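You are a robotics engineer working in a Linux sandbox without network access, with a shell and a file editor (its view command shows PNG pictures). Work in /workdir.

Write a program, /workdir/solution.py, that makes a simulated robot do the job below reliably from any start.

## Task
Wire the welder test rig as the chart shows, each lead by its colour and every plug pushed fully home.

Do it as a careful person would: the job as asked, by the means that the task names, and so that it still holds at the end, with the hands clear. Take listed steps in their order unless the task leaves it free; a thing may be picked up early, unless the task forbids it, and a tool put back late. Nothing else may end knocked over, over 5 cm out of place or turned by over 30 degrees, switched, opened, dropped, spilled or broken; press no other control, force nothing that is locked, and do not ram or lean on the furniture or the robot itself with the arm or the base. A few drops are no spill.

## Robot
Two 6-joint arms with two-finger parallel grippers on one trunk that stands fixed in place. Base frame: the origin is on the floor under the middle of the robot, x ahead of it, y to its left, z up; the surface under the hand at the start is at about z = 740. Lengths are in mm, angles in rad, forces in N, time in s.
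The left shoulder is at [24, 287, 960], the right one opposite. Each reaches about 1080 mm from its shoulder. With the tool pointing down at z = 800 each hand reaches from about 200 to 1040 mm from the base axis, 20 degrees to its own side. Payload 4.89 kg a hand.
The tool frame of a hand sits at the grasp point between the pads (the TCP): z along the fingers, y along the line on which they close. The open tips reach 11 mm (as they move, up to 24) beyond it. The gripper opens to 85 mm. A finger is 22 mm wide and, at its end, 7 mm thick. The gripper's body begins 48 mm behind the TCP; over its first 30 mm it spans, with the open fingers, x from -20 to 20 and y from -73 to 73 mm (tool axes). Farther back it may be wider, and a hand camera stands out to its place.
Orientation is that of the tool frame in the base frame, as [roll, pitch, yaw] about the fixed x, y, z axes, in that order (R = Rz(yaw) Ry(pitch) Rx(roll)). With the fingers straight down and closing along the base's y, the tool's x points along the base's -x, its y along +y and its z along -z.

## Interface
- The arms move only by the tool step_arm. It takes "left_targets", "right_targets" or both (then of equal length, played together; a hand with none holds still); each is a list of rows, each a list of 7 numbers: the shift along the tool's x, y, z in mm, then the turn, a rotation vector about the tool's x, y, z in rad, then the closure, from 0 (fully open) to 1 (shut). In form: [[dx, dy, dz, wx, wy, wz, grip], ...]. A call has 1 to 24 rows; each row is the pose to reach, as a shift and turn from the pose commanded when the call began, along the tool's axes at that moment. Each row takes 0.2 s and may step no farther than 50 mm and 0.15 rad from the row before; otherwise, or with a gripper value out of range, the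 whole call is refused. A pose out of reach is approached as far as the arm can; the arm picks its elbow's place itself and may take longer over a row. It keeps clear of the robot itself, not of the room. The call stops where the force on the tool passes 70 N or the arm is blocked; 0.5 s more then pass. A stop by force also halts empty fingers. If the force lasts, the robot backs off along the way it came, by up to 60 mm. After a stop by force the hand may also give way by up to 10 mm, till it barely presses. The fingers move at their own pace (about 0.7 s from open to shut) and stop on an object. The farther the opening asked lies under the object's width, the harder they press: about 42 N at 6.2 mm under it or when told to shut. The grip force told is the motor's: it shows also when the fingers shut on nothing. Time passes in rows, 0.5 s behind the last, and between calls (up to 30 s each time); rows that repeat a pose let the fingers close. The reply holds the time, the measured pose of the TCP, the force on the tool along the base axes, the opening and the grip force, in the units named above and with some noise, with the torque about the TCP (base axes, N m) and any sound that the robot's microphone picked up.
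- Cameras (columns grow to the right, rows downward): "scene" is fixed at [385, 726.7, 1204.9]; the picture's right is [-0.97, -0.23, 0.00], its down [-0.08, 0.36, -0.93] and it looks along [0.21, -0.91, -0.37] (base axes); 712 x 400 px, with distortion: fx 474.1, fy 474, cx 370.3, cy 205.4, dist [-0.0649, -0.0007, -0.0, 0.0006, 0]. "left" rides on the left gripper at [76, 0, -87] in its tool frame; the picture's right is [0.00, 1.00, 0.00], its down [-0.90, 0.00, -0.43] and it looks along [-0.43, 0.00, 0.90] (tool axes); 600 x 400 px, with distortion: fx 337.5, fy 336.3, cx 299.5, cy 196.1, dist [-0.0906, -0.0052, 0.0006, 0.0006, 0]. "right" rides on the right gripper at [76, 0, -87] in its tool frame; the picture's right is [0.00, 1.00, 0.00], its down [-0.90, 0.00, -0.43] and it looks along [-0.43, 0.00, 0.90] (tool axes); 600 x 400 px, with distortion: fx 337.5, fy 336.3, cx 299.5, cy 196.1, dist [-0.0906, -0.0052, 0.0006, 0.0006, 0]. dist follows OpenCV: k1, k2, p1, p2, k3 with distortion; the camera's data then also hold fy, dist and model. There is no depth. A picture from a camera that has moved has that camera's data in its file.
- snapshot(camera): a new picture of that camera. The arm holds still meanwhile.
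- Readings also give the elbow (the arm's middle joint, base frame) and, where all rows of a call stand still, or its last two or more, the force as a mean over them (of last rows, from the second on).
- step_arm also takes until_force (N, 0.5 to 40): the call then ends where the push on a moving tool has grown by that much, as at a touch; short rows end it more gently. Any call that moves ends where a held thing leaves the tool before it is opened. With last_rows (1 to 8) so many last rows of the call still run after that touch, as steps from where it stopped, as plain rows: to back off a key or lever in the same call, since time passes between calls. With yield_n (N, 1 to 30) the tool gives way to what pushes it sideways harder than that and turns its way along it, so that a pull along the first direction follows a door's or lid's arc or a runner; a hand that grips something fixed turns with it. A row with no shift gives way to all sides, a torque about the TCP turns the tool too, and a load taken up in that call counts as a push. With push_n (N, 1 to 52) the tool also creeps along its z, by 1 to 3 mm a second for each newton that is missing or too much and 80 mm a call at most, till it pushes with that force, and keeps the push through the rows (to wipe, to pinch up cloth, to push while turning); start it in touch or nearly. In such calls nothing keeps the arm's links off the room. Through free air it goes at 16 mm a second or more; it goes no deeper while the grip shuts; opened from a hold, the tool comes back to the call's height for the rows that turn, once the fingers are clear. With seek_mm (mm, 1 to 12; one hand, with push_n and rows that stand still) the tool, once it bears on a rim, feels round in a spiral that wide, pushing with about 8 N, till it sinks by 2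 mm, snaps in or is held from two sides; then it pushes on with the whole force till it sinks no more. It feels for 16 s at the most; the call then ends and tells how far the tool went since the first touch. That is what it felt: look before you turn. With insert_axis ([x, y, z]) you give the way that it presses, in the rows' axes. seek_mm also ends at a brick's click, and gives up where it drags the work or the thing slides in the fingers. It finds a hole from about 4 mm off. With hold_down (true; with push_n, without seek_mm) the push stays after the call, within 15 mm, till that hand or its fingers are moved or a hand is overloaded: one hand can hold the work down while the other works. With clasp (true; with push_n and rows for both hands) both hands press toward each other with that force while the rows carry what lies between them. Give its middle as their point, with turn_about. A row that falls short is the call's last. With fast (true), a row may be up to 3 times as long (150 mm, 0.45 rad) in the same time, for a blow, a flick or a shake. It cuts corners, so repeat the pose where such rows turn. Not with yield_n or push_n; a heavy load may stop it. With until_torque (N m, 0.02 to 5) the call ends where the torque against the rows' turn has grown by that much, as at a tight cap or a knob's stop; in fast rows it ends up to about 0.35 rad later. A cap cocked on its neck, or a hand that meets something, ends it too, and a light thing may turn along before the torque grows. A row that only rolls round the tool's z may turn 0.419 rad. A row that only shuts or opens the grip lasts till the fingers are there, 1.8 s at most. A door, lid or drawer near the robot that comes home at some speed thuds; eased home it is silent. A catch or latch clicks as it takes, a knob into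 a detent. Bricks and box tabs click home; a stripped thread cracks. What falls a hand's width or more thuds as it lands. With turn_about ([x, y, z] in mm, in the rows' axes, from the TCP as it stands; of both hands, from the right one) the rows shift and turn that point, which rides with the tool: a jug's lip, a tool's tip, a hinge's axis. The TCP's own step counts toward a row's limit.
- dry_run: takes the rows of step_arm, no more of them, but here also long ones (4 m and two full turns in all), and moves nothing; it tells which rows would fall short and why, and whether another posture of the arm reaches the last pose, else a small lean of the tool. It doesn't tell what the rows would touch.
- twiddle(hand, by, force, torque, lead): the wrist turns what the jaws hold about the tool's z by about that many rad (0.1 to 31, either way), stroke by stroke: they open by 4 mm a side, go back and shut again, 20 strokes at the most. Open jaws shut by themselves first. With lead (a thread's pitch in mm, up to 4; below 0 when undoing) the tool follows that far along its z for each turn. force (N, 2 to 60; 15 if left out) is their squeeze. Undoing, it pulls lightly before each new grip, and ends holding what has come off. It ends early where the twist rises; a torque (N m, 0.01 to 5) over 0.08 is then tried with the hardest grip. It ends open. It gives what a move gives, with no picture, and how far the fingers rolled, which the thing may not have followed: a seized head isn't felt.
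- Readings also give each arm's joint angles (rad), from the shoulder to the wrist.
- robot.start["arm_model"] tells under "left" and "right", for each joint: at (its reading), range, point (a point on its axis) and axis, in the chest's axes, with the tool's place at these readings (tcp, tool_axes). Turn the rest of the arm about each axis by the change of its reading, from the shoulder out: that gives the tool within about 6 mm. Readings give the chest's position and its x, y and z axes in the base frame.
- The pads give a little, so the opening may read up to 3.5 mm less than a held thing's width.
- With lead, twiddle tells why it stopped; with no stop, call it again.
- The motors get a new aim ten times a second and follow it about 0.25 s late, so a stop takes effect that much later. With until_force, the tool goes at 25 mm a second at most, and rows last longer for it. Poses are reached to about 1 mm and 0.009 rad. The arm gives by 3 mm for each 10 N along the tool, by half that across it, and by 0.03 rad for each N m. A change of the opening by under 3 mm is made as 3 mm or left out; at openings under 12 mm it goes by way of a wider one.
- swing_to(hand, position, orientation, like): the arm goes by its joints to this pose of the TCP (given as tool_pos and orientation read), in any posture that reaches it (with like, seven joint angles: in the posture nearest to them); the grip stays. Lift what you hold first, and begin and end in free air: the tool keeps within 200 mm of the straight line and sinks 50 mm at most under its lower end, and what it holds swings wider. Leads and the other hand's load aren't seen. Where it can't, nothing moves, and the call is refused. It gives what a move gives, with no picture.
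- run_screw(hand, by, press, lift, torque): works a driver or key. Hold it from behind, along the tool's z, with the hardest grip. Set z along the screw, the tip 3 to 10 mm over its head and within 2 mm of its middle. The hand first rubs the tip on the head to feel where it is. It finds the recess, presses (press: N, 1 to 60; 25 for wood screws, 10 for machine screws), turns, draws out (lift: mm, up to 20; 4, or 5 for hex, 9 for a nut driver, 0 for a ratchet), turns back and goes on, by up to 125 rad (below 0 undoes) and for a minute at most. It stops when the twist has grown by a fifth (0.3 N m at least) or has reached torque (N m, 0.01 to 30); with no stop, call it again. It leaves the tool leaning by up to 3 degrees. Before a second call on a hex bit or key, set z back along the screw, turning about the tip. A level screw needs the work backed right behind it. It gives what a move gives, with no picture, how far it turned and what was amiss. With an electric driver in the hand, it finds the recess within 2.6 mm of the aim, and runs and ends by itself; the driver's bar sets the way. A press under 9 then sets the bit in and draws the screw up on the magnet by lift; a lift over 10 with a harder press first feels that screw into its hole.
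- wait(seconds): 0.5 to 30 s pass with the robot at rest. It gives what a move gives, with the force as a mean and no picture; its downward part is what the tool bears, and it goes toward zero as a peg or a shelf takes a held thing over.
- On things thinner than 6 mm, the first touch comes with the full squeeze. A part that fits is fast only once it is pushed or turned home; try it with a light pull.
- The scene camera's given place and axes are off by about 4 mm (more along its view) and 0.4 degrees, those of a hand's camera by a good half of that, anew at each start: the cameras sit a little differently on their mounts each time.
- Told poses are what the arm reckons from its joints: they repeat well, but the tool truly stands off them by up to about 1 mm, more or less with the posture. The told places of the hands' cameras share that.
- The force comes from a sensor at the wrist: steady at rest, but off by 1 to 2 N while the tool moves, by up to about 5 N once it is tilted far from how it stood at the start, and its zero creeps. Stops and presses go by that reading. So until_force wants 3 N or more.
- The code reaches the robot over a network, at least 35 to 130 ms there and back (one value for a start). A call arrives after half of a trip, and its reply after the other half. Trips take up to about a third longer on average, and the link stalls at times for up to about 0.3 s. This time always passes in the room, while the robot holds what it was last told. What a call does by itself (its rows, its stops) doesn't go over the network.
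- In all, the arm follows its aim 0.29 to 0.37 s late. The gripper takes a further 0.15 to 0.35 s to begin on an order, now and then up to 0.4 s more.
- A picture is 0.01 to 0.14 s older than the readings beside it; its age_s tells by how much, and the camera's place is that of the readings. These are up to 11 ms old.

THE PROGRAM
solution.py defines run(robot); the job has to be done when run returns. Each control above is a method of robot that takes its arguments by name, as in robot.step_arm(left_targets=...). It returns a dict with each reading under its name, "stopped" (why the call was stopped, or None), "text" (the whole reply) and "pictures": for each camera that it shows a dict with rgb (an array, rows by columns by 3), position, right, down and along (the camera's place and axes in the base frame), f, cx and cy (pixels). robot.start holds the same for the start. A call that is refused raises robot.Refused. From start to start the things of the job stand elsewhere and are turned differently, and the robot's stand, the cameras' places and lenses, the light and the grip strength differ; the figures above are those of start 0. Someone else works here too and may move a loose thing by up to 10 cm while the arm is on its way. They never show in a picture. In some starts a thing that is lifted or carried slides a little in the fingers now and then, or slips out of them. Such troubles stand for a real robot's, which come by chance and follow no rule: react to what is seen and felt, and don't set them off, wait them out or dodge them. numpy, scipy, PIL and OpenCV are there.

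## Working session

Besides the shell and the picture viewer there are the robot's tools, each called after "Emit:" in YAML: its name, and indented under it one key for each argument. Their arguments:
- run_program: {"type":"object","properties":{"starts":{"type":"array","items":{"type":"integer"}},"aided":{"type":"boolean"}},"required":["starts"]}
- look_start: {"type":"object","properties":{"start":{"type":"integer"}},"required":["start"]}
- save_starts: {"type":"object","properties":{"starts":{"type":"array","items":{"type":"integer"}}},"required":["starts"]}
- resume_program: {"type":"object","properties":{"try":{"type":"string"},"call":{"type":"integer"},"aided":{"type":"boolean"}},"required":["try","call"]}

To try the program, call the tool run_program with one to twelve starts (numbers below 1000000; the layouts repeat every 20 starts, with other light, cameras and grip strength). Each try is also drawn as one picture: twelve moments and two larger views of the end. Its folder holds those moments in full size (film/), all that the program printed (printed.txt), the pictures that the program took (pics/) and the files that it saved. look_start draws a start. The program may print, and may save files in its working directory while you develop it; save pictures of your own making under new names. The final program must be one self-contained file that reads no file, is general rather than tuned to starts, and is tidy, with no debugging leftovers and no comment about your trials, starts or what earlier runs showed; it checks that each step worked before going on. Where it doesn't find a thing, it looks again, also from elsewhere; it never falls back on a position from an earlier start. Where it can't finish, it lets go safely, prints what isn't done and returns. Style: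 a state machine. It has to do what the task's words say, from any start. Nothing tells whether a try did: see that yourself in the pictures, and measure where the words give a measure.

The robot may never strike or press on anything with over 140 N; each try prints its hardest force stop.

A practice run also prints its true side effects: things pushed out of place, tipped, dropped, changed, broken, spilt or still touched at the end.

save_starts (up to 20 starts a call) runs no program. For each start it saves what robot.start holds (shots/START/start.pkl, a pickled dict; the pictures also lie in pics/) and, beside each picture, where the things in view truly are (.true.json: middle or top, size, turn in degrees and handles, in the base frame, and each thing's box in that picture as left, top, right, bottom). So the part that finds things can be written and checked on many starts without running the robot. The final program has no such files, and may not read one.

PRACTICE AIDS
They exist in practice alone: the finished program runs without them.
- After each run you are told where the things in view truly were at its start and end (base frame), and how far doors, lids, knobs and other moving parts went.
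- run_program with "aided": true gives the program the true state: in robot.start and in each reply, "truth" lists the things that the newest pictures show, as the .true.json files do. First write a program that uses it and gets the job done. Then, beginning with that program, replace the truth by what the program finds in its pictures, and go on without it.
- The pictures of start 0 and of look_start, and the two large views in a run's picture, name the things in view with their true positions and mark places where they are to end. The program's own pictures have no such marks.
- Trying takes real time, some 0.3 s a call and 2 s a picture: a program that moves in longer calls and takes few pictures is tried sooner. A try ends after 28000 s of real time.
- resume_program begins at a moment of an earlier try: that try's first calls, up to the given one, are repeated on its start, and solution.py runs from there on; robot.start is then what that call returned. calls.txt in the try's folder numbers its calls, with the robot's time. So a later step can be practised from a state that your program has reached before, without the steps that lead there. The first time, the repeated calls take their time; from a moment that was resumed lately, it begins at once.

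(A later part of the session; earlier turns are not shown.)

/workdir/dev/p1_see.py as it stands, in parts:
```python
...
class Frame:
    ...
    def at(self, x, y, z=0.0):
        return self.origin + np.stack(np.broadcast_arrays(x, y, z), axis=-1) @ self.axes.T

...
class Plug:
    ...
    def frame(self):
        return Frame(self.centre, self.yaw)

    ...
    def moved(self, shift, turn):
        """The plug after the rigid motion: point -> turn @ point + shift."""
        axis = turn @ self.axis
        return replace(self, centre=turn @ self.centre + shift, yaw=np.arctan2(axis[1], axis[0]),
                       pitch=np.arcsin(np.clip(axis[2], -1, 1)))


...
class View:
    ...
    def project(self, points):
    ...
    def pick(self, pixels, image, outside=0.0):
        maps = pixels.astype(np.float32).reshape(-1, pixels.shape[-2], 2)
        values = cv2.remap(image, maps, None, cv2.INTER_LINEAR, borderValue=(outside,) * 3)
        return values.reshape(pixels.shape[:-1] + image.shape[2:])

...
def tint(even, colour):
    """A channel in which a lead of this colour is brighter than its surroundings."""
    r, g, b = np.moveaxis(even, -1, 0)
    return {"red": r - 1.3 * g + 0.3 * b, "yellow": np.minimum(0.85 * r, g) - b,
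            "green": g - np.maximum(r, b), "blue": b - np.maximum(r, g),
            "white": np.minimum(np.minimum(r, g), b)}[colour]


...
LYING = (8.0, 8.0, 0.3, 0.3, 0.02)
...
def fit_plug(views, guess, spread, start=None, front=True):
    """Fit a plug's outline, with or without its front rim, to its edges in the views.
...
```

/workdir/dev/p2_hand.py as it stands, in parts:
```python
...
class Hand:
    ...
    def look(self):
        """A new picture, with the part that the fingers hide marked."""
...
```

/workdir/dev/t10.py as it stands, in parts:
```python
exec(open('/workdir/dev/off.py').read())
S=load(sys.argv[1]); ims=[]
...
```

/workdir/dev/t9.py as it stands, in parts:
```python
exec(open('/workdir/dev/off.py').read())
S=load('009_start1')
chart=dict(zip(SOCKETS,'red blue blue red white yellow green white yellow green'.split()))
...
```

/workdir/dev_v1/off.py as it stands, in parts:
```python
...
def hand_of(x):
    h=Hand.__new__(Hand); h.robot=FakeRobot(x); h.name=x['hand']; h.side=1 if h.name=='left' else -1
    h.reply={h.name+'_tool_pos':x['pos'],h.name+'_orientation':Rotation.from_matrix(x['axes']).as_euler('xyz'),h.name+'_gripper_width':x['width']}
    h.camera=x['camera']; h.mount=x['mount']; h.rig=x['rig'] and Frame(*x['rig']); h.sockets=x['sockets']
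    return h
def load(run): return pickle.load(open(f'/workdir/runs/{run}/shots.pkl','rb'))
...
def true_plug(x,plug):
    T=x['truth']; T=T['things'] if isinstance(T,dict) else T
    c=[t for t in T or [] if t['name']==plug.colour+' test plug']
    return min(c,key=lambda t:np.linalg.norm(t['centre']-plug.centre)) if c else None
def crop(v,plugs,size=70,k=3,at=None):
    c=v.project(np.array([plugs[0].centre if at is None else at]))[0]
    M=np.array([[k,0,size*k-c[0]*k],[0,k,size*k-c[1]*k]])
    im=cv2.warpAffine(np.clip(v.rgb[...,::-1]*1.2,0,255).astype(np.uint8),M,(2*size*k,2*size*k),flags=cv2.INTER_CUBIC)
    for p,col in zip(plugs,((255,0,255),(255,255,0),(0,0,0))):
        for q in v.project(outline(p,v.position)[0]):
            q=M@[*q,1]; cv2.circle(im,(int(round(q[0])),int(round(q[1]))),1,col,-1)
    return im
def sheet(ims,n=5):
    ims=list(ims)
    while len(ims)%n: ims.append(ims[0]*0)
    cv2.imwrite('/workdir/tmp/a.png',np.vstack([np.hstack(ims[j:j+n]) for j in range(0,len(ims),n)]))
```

View /workdir/tmp/a.png

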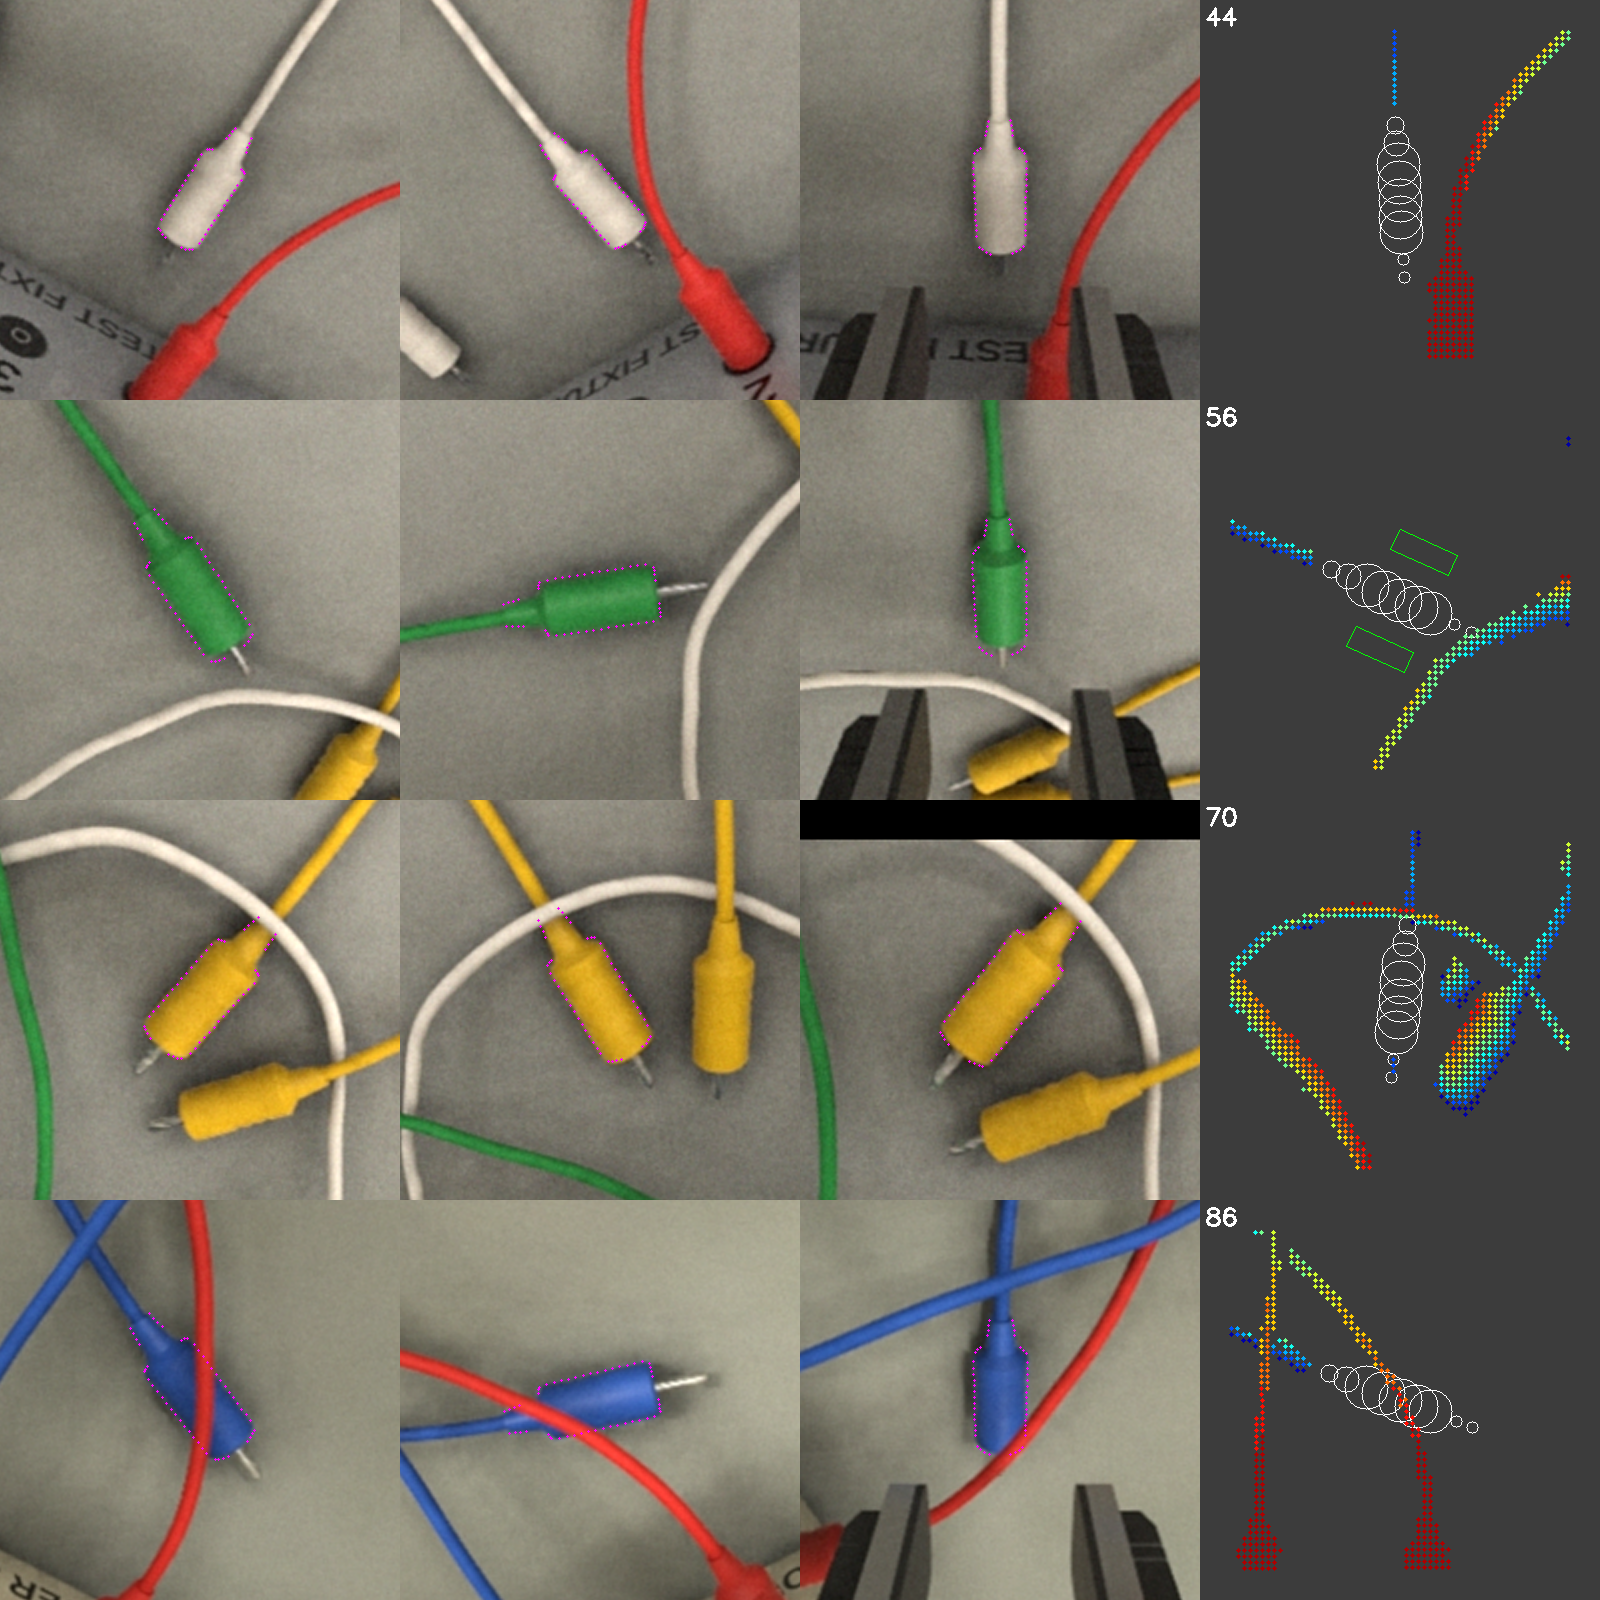

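```bash
cd /workdir && cat > dev/t11.py <<'EOF'
exec(open('/workdir/dev/off.py').read())
S=load('009_start1'); ims=[]
for i in (58,32,59,46):
    x=S[i]; h=hand_of(x); v=h.look(); e=Plug(*x['plug']) if x['held'] is None else Plug(*x['held']).moved(h.position,h.axes)
    t=true_plug(x,e); print(i,t['centre'],t['size'],x['pos'],np.linalg.norm(v.position-e.centre))
    p=replace(e,centre=np.array([*e.centre[:2],747.]),pitch=0) if x['held'] is None else e
    p=fit_plug([v],p,LYING)
    ims.append(crop(v,[p],40,5))
    px=v.project(p.frame.at(0,np.arange(-11,11.1,1.),0)); print(np.round(v.pick(px,tint(v.even,p.colour))*100))
sheet(ims,4)
EOF
python3 dev/t11.py
```

```text
58 [563.0, -223.0, 748.0] [15.0, 15.0, 55.0] [ 552.3 -244.4  835.3] 191.48283101423883
[ 1.  1.  1.  7. 23. 34. 40. 41. 48. 48. 49. 46. 44. 46. 49. 48. 48. 42. 27.  6. -2. -4. -1.]
32 [568.0, -310.0, 747.0] [15.0, 15.0, 55.0] [ 544.6 -314.4  833.2] 191.57184273109377
[-0. -1.  0.  5. 19. 27. 31. 36. 38. 38. 43. 43. 44. 46. 45. 45. 46. 44. 30. 11.  0. -1. -0.]
59 [695.0, -160.0, 778.0] [15.0, 15.0, 55.0] [ 689.1 -159.8  798.3] 130.21200088130226
[-0. -1.  0.  5.  7.  7.  6.  9. 11. 12. 14. 17. 13. 13. 12. 13. 11.  8.  5. -1. -1. -1. -2.]
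46 [691.0, -42.0, 747.0] [15.0, 15.0, 55.0] [670.6 -42.5 838.1] 196.02081315719732
[ 63.  54.  49.  48.  87.  96.  98. 106. 113. 122. 122. 128. 132. 132. 129. 125. 120. 113. 100.  60.  60.  65.  68.]
```

View /workdir/tmp/a.png

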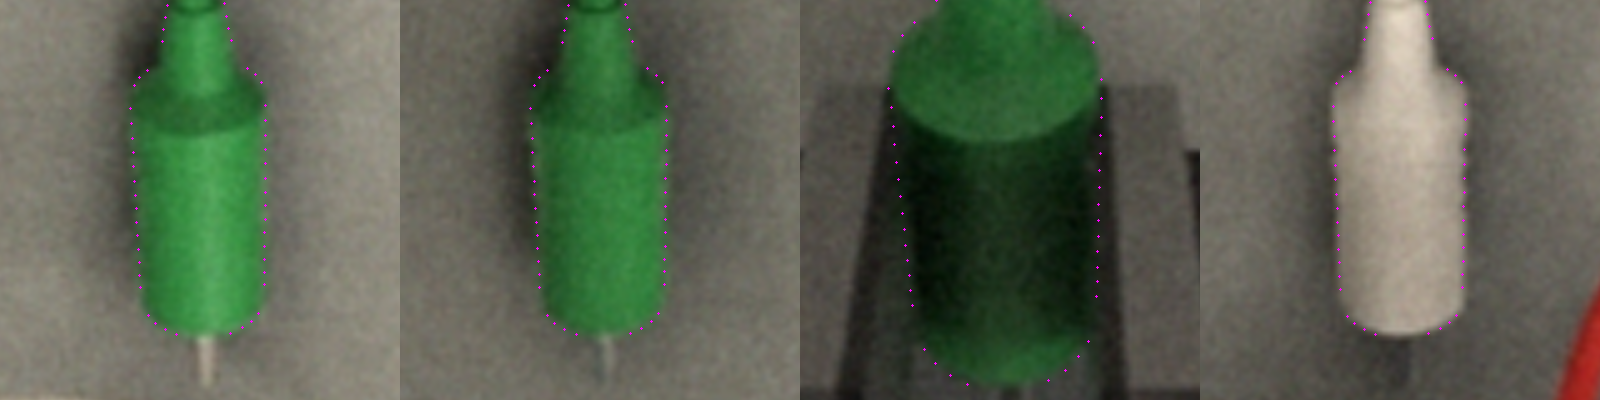

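```bash
cd /workdir; wc -l dev/*.py solution.py; ls runs
```

```text
    39 dev/base.py
    17 dev/geo.py
    17 dev/lay.py
     7 dev/m.py
    30 dev/meas.py
     7 dev/mont.py
    29 dev/off.py
   488 dev/p1_see.py
   205 dev/p2_hand.py
   189 dev/p3_plan.py
   482 dev/p4_job.py
    88 dev/p9_dev.py
    19 dev/t1.py
    17 dev/t10.py
    10 dev/t11.py
    14 dev/t2.py
    30 dev/t3.py
    23 dev/t4.py
    18 dev/t5.py
    16 dev/t6.py
    18 dev/t7.py
    10 dev/t8.py
    23 dev/t9.py
  1452 solution.py
  3248 total
002_start1
003_start0
004_start0
005_start0
006_start0
007_start20
007_start21
007_start22
007_start23
007_start24
007_start25
007_start26
007_start27
007_start28
007_start29
008_start22
008_start27
008_start28
009_start1
```

```bash
cd /workdir; cat dev/p1_see.py
```

```text
"""Wire the welder test rig as its chart shows.

The program finds the rig, reads the chart and measures the sockets with the hand cameras.
A state machine then takes one plug after the other: choose, inspect, grasp, carry, aim,
insert, release. Each step is checked by sight, force or sound, and a failed check leads to
a state that puts it right. Lengths are in mm, angles in rad and forces in N.
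"""
import functools
import itertools
from dataclasses import dataclass, replace
from enum import Enum, auto

import cv2
import numpy as np
from scipy import ndimage
from scipy.optimize import least_squares
from scipy.spatial.transform import Rotation

UP = np.array([0.0, 0.0, 1.0])
TABLE_Z = 740.0

# The rig, in its own frame: x into the boxes from their faces, y to the left of the middle
# socket, z up from the table. Sockets are listed from left to right, as on the chart.
SOCKETS = {"L": 263.0, "N": 207.0, "1": 90.0, "2": 45.0, "3": 0.0, "4": -45.0, "5": -90.0,
           "PROBE": -190.0, "FLASH": -245.0, "EARTH": -300.0}
SOCKET_HEIGHT = 42.0
SOCKET_RADIUS = 9.0
TABLE_EDGE = -325.0
RIG_BLOCKS = (  # nearest x, right y, left y and height of the boxes, the welder and the chart
    (0.0, -345.0, 330.0, 113.0), (45.0, -145.0, 145.0, 135.0), (185.0, -230.0, 230.0, 400.0))

# A plug, along its axis from the middle of its barrel toward its pin.
PLUG_RADIUS = 7.4
PLUG_FACE = 15.0
PLUG_TIP = 28.5
PLUG_PROFILE = ((-27.0, 2.8), (-17.5, 4.3), (-15.0, PLUG_RADIUS), (PLUG_FACE, PLUG_RADIUS))
CABLE_WIDTH = 4.0
CABLE_LENGTH = 325.0

# Hue, half its range (degrees) and least saturation of the coloured leads.
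HUES = {"red": (0.0, 20.0, 0.42), "yellow": (45.0, 17.0, 0.52),
        "green": (128.0, 22.0, 0.40), "blue": (225.0, 22.0, 0.40)}
COLOURS = (*HUES, "white")


# ---------------------------------------------------------------- geometry

def unit(vector):
    return vector / np.linalg.norm(vector, axis=-1, keepdims=True)


def direction(yaw, pitch=0.0):
    return np.array([np.cos(yaw) * np.cos(pitch), np.sin(yaw) * np.cos(pitch), np.sin(pitch)])


def wrap(angle):
    return (angle + np.pi) % (2 * np.pi) - np.pi


def circle(count):
    angles = np.linspace(0, 2 * np.pi, count, endpoint=False)
    return np.column_stack([np.cos(angles), np.sin(angles)])


def grid(first, second):
    return np.stack(np.meshgrid(first, second, indexing="ij"), axis=-1)


def ramp(value, low, high):
    return np.clip((value - low) / (high - low), 0.0, 1.0)


@dataclass
class Frame:
    """An upright frame: x along its heading, y to the left, z up."""
    origin: np.ndarray
    heading: float

    @property
    def axes(self):
        cos, sin = np.cos(self.heading), np.sin(self.heading)
        return np.array([[cos, -sin, 0.0], [sin, cos, 0.0], [0.0, 0.0, 1.0]])

    def at(self, x, y, z=0.0):
        return self.origin + np.stack(np.broadcast_arrays(x, y, z), axis=-1) @ self.axes.T

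    def local(self, points):
        return (points - self.origin) @ self.axes


@dataclass
class Plug:
    colour: str
    centre: np.ndarray
    yaw: float
    pitch: float = 0.0
    support: float = 0.0

    @property
    def axis(self):
        return direction(self.yaw, self.pitch)

    @property
    def frame(self):
        return Frame(self.centre, self.yaw)

    def point(self, along):
        return self.centre + np.multiply.outer(along, self.axis)

    def moved(self, shift, turn):
        """The plug after the rigid motion: point -> turn @ point + shift."""
        axis = turn @ self.axis
        return replace(self, centre=turn @ self.centre + shift, yaw=np.arctan2(axis[1], axis[0]),
                       pitch=np.arcsin(np.clip(axis[2], -1, 1)))


# ---------------------------------------------------------------- pictures

class View:
    """A picture with the camera that took it."""

    def __init__(self, picture, position, mount):
        self.rgb = picture["rgb"].astype(np.float32) + 4.0
        self.even = None
        self.hidden = np.zeros(self.rgb.shape[:2], np.float32)
        self.focal = np.array([picture["f"], picture.get("fy", picture["f"])])
        self.middle = np.array([picture["cx"], picture["cy"]])
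        self.dist = np.array(picture.get("dist", np.zeros(5)), float)
        self.told_position = position
        self.told_axes = Rotation.from_matrix(
            np.column_stack([picture["right"], picture["down"], picture["along"]])).as_matrix()
        self.remount(mount)

    def remount(self, mount):
        """Correct the camera's told place by a shift and a turn in its own axes."""
        self.position = self.told_position + self.told_axes @ mount[:3]
        self.axes = self.told_axes @ Rotation.from_rotvec(mount[3:]).as_matrix()

    def project(self, points):
        local = (points - self.position) @ self.axes
        depth = np.maximum(local[..., 2], 1e-3)
        x, y = np.clip(local[..., 0] / depth, -1.5, 1.5), np.clip(local[..., 1] / depth, -1, 1)
        k1, k2, p1, p2, k3 = self.dist
        r2 = x * x + y * y
        radial = 1 + r2 * (k1 + r2 * (k2 + r2 * k3))
        bent = np.stack([x * radial + 2 * p1 * x * y + p2 * (r2 + 2 * x * x),
                         y * radial + p1 * (r2 + 2 * y * y) + 2 * p2 * x * y], axis=-1)
        return bent * self.focal + self.middle

    def pick(self, pixels, image, outside=0.0):
        maps = pixels.astype(np.float32).reshape(-1, pixels.shape[-2], 2)
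        values = cv2.remap(image, maps, None, cv2.INTER_LINEAR, borderValue=(outside,) * 3)
        return values.reshape(pixels.shape[:-1] + image.shape[2:])

    def colours(self, points):
        return self.pick(self.project(points), self.rgb, 4.0)

    def sees(self, points):
        return self.pick(self.project(points), self.hidden, 1.0) < 0.1

    def balance(self, points):
        """Scale the colours so that the surface at these points reads (1, 1, 1)."""
        shown = self.colours(points)[self.sees(points)]
        if len(shown) < 50:
            shown = self.rgb[self.hidden < 0.1]
        self.even = self.rgb / np.median(shown, axis=0).astype(np.float32)

    def masks(self):
        """For each lead, how surely each pixel of the balanced picture has its colour."""
        even = cv2.GaussianBlur(self.even, (0, 0), 0.6)
        even[self.hidden > 0] = 1.0
        light = even.min(axis=-1)
        coarse = np.clip(light[::4, ::4] * 100, 1, 255).astype(np.uint8)
        ground = cv2.resize(cv2.medianBlur(coarse, 21), light.shape[::-1]) / np.float32(100)
        white = (ramp(light / np.maximum(ground, 0.6), 1.12, 1.28)
                 * ramp(light / even.max(axis=-1), 0.7, 0.8))
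        return {**{colour: hue_mask(even, colour) for colour in HUES}, "white": white}

    def shows(self, colour, points):
        return self.pick(self.project(points), self.masks[colour])


def hue_mask(even, colour, pale=0.0):
    """How surely (0 to 1) each white-balanced pixel has a lead's colour, or a paler one."""
    hue, saturation, value = np.moveaxis(cv2.cvtColor(even, cv2.COLOR_RGB2HSV), -1, 0)
    middle, spread, least = HUES[colour]
    off = np.abs((hue - middle + 180) % 360 - 180)
    return (ramp(off, spread + 4, spread - 4) * ramp(saturation + pale - least, -0.08, 0.08)
            * ramp(value, 0.2, 0.35))


def tint(even, colour):
    """A channel in which a lead of this colour is brighter than its surroundings."""
    r, g, b = np.moveaxis(even, -1, 0)
    return {"red": r - 1.3 * g + 0.3 * b, "yellow": np.minimum(0.85 * r, g) - b,
            "green": g - np.maximum(r, b), "blue": b - np.maximum(r, g),
            "white": np.minimum(np.minimum(r, g), b)}[colour]


def peak_offset(before, peak, after):
    """Where a parabola through three even samples has its top, from the middle one."""
    return np.clip(0.5 * (after - before) / np.maximum(2 * peak - before - after, 1e-6), -1, 1)


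def strongest(slopes, steps, weights=1.0):
    """The place and height of the highest peak in each row of slopes."""
    best = np.argmax((slopes * weights)[:, 1:-1], axis=1) + 1
    before, peak, after = (slopes[np.arange(len(best)), best + k] for k in (-1, 0, 1))
    return steps[best] + (steps[1] - steps[0]) * peak_offset(before, peak, after), peak


# ---------------------------------------------------------------- rig and sockets

def disc_contrast(view, centres, heading):
    """How much the picture shows an even, upright disc of socket size at each centre."""
    ring = Frame(np.zeros(3), heading).at(0.0, *circle(8).T)
    inner = np.log([view.colours(centres + 0.65 * SOCKET_RADIUS * way) for way in ring])
    outer = np.log([view.colours(centres + 1.30 * SOCKET_RADIUS * way) for way in ring])
    step = np.mean(outer - inner, axis=0)
    all_round = np.sum((outer - inner) * unit(step + 1e-6), axis=-1).min(axis=0)
    unevenness = np.linalg.norm(inner.std(axis=0), axis=-1)
    return np.clip(all_round - 0.5 * unevenness, 0.0, None) * view.sees(centres)


def find_rig(views):
    """The rig's frame, found by its row of ten sockets, or None."""
    cell = 2.0
    xs, ys = np.arange(500, 1050, cell), np.arange(-760, 760, cell)
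    centres = np.dstack([grid(xs, ys), np.full((len(xs), len(ys)), TABLE_Z + SOCKET_HEIGHT)])
    contrast = np.max([disc_contrast(view, centres, 0.0) for view in views], axis=0)
    contrast = ndimage.maximum_filter(np.minimum(contrast, 0.3) / 0.3, size=(5, 3))
    contrast = ndimage.uniform_filter(contrast, size=(3, 3))
    best, rig = 5.0, None
    for heading in np.arange(-0.4, 0.401, 0.01):
        total = sum(np.roll(contrast, (round(y * np.sin(heading) / cell),
                                       round(-y * np.cos(heading) / cell)), axis=(0, 1))
                    for y in SOCKETS.values())
        row, column = np.unravel_index(np.argmax(total), total.shape)
        if total[row, column] > best:
            best = total[row, column]
            rig = Frame(np.array([xs[row], ys[column], TABLE_Z]), heading)
    return rig


def find_socket(view, guess, heading, reach):
    """Where the socket near the guess shows on the upright plane through it, or None."""
    panel = Frame(guess, heading)
    offsets = grid(*[np.arange(-reach, reach + 0.1, 1.0)] * 2)
    contrast = disc_contrast(view, panel.at(0.0, offsets[..., 0], offsets[..., 1]), heading)
    if contrast.max() < 0.05:
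        return None
    weights = np.clip(contrast - 0.7 * contrast.max(), 0, None)
    centre = np.tensordot(weights, offsets, 2) / weights.sum()
    spokes, radii = circle(48), SOCKET_RADIUS + np.arange(-3.5, 3.51, 0.25)
    design = np.column_stack([spokes, np.ones(len(spokes))])
    for _ in range(2):
        flat = centre + spokes[:, None] * radii[:, None]
        colours = view.colours(panel.at(0.0, flat[..., 0], flat[..., 1]))
        step = unit(np.median(colours[:, -1] - colours[:, 0], axis=0) + 1e-6)
        edge, _ = strongest(ndimage.gaussian_filter1d(colours @ step, 2.0, order=1), radii)
        fit = least_squares(lambda p: design @ p - edge, [0, 0, SOCKET_RADIUS],
                            loss="cauchy", f_scale=0.25)
        centre = centre + fit.x[:2]
    if abs(fit.x[2] - SOCKET_RADIUS) > 0.9 or np.mean(np.abs(fit.fun) < 0.6) < 0.7:
        return None
    return panel.at(0.0, *centre)


def measure_sockets(views, rig):
    """Fit the camera's mount and the sockets' places to views from several sides.

    Returns the mount's correction, the rig's frame and the sockets' places, or None.
    """
    ys = np.array(list(SOCKETS.values()))
    nominal = rig.at(0.0, ys, SOCKET_HEIGHT)
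    sightings = []
    for view in views:
        found = {k: find_socket(view, place, rig.heading, 9.0) for k, place in enumerate(nominal)
                 if np.linalg.norm(place - view.position) < 340}
        seen = [k for k, place in found.items() if place is not None]
        if seen:
            sightings.append((view, seen, view.project(np.array([found[k] for k in seen]))))
    if len(sightings) < 4 or sum(len(seen) for _, seen, _ in sightings) < 14:
        return None

    def unpack(p):
        frame = Frame(rig.origin + p[6:9], rig.heading + p[9])
        return p[:6], frame, frame.at(0.0, ys, SOCKET_HEIGHT) + p[10:].reshape(-1, 3)

    spread = np.array([3.5, 3.5, 6.0] + [0.005] * 3 + [20.0, 20.0, 3.0, 0.1] + [0.7] * 3 * len(ys))

    def misfit(p):
        mount, _, places = unpack(p)
        errors = []
        for view, seen, pixels in sightings:
            view.remount(mount)
            errors.append((view.project(places[seen]) - pixels).ravel() / 0.4)
        errors = np.concatenate(errors)
        return np.concatenate([errors / (1 + (errors / 3) ** 2) ** 0.25, p / spread])

    fit = least_squares(misfit, np.zeros(len(spread)), x_scale=spread)
    if np.median(np.abs(fit.fun[:-len(spread)])) > 1.5:
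        return None
    mount, frame, places = unpack(fit.x)
    return mount, frame, dict(zip(SOCKETS, places))


# ---------------------------------------------------------------- chart

def read_chart(view, rig):
    """The colour that the chart gives each socket, or None.

    The chart draws the sockets in one row, in their order on the rig, and each lead as a
    wire that hangs between two of them.
    """
    spots = grid(np.arange(340.0, 150.0, -1.0), np.arange(250.0, -250.0, -1.0))
    board = rig.at(190.0 + 0.37 * (spots[..., 0] - 150.0), spots[..., 1], spots[..., 0])
    view.balance(board)
    even = view.pick(view.project(board), view.even, 1.0)
    columns = np.arange(even.shape[1])
    ends, tops = [], []

    def take_two(scores, least, colour):
        for _ in range(2):
            taken = [np.abs(columns - column) < 12 for column, _ in ends]
            free = np.where(np.any(taken, axis=0), 0.0, scores)
            if free.max() < least:
                return False
            ends.append((int(np.argmax(free)), colour))
        return True

    for colour in HUES:
        wire = cv2.GaussianBlur(hue_mask(even, colour, pale=0.18), (0, 0), 1.5)
        if not take_two(wire.sum(axis=0), 20.0, colour):
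            return None
        tops += [np.argmax(wire[:, column] > 0.5) for column, _ in ends[-2:]]
    if np.ptp(tops) > 14:
        return None

    light = cv2.GaussianBlur(even.min(axis=-1), (0, 0), 1.0)
    row = int(np.median(tops)) + 5
    around = [np.roll(light[row - 2], 8), np.roll(light[row - 2], -8), light[row - 9]]
    if not take_two(light[row] - np.max(around, axis=0), 0.12, "white"):
        return None
    return {socket: colour for socket, (_, colour) in zip(SOCKETS, sorted(ends))}


# ---------------------------------------------------------------- plugs

# How far a plug's x, y, z (in its own frame), yaw and pitch may be off a guess.
LYING = (8.0, 8.0, 0.3, 0.3, 0.02)
PROPPED = (5.0, 5.0, 4.0, 0.2, 0.15)
IN_HAND = (3.0, 0.6, 2.0, 0.015, 0.08)
IN_SOCKET = (8.0, 0.7, 0.3, 0.02, 0.01)


def outline(plug, eye, front=True):
    """Points on the plug's outline as seen from the eye, each with a neighbour along it."""
    side = unit(np.cross(plug.axis, plug.centre - eye))
    far = np.cross(plug.axis, side)
    far *= np.sign(far @ (plug.centre - eye))
    behind = 1.0 if plug.axis @ (plug.centre - eye) > 0 else -1.0
    stations, radii = np.array(PLUG_PROFILE).T
    along = np.concatenate([np.arange(-26.0, -20.0, 1.5), np.arange(-13.0, 14.0, 2.0)])
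    arc = np.radians([-65, -52, -39, -26, 26, 39, 52, 65] if front else [])
    shoulder = np.radians([-75, -62, -50, 50, 62, 75])

    def points(shift):
        flank = [plug.point(along + sign * shift)
                 + sign * np.outer(np.interp(along + sign * shift, stations, radii), side)
                 for sign in (1, -1)]
        rims = [plug.point(end * (PLUG_FACE - 0.2))
                + (PLUG_RADIUS - 0.2) * (np.outer(np.sin(angles - 0.1 * end * shift), side)
                                         - np.outer(np.cos(angles - 0.1 * end * shift),
                                                    end * behind * far))
                for end, angles in ((1, arc), (-1, shoulder))]
        return np.concatenate(flank + rims)

    return points(0.0), points(0.3)


def fit_plug(views, guess, spread, start=None, front=True):
    """Fit a plug's outline, with or without its front rim, to its edges in the views.

    The result's support is the share of the visible outline that lies on an edge.
    """
    def posed(p):
        return replace(guess, centre=guess.frame.at(*p[:3]), yaw=guess.yaw + p[3],
                       pitch=guess.pitch + p[4])

    spread = np.array([*spread, 0.25])
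    start = start or guess
    pose = np.array([*guess.frame.local(start.centre), wrap(start.yaw - guess.yaw),
                     start.pitch - guess.pitch, 0.0])
    channels = [tint(view.even, guess.colour) for view in views]
    for reach in (5.0, 2.5, 1.2):
        edges = []
        for view, channel in zip(views, channels):
            points, neighbours = outline(posed(pose), view.position, front)
            pixels = view.project(points)
            normals = unit(view.project(neighbours) - pixels)[:, ::-1] * [1, -1]
            normals *= np.sign(np.sum(normals * (pixels - pixels.mean(axis=0))))
            scale = view.focal[0] / np.linalg.norm(guess.centre - view.position)
            half = int(reach * scale * 2) + 4
            steps = 0.5 * np.arange(-half, half + 1)
            profile = view.pick(pixels[:, None] + normals[:, None] * steps[:, None], channel)
            falls = -ndimage.gaussian_filter1d(profile, 2.0, order=1, mode="nearest")
            offsets, heights = strongest(falls, steps, 1 - 0.5 * (steps / steps[-1]) ** 2)
            visible = view.sees(points)
            edges.append((view, pixels + normals * offsets[:, None], normals, visible,
                          visible * ramp(heights, 0.003, 0.015), scale))

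        def distances(p):
            return [np.sum((view.project(outline(posed(p), view.position, front)[0]) - found)
                           * normals, axis=1) + p[5] for view, found, normals, *_ in edges]

        def misfit(p):
            errors = [edge[4] * d / 0.5 / (1 + (d / (0.3 * reach * edge[5])) ** 2) ** 0.4
                      for edge, d in zip(edges, distances(p))]
            return np.concatenate([*errors, p / spread])

        pose = least_squares(misfit, pose, x_scale=spread, max_nfev=8).x
    support = [np.sum(edge[4] * (np.abs(d) < 0.6 + 0.3 * edge[5])) / max(edge[3].sum(), 25)
               for edge, d in zip(edges, distances(pose))]
    return replace(posed(pose), support=np.mean(sorted(support)[:2]))


def likeness(view, colour, centres, yaw):
    """How much a plug with its cable seems to lie at each of these centres."""
    def mean(along, across):
        spots = grid(np.array(along, float), np.array(across, float)).reshape(-1, 2)
        return view.shows(colour, centres[:, None] + Frame(np.zeros(3), yaw).at(*spots.T)).mean(axis=1)

    barrel = mean(range(-12, 13, 4), (-5, -2, 2, 5))
    tail = mean((-21, -24, -27, -31), (0,))
    around = (mean(range(-12, 13, 6), (-12, 12)) + mean((-26, -30), (-7, 7))
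              + mean((22, 25), (-4, 0, 4)))
    return barrel * (0.7 + 0.3 * tail) - 0.3 * around


def find_plugs(view, rig, colours):
    """The plugs of these colours that lie on the table in front of the rig."""
    spots = grid(np.arange(-380.0, -2.0), np.arange(-620.0, 560.0))
    table = rig.at(spots[..., 0], spots[..., 1], PLUG_RADIUS)
    pixels = view.project(table)
    shifts = rig.at(*grid(*[np.arange(-10.0, 11, 2)] * 2).reshape(-1, 2).T) - rig.origin
    yaws = np.radians(np.arange(-180, 180, 10))
    found = []
    for colour in colours:
        mask = view.pick(pixels, view.masks[colour])
        thick, wide = cv2.GaussianBlur(mask, (0, 0), 4.5), cv2.blur(mask, (45, 45))
        peaks = (thick == ndimage.maximum_filter(thick, 21)) & (thick > 0.55) & (wide < 0.6)
        for peak in table[peaks][np.argsort(wide[peaks])[:12]]:
            scores = np.array([likeness(view, colour, peak + shifts, yaw) for yaw in yaws])
            turn, spot = np.unravel_index(np.argmax(scores), scores.shape)
            if scores[turn, spot] < 0.45:
                continue
            plug = fit_plug([view], Plug(colour, peak + shifts[spot], yaws[turn]), LYING)
            ends = plug.point(np.array([-30.0, 0.0, 24.0]))
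            if plug.support > 0.5 and view.sees(ends).all() and rig.local(ends)[:, 0].max() < 3.0:
                found.append(plug)
    return distinct(found)


def locate_plug(views, rig, expected):
    """The plug near the expected one, lying flat or propped on something, or None."""
    best, most = None, 0.35
    for view in views:
        for seen in find_plugs(view, rig, [expected.colour]):
            if np.linalg.norm(seen.centre - expected.centre) > 20:
                continue
            sight = (seen.centre - view.position) / (seen.centre - view.position)[2]
            for rise, spread, handicap in ((0.0, LYING, 0.0), (0.0, PROPPED, 0.08), (8.0, PROPPED, 0.08)):
                plug = fit_plug(views, replace(seen, centre=seen.centre + rise * sight), spread)
                if plug.support - handicap > most:
                    best, most = plug, plug.support - handicap
    return best


def distinct(plugs):
    """The plugs, best seen first, without second sightings of the same one."""
    kept = []
    for plug in sorted(plugs, key=lambda plug: -plug.support):
        if all(np.linalg.norm(plug.centre - other.centre) > 13 or other.colour != plug.colour
               for other in kept):
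            kept.append(plug)
    return kept
```

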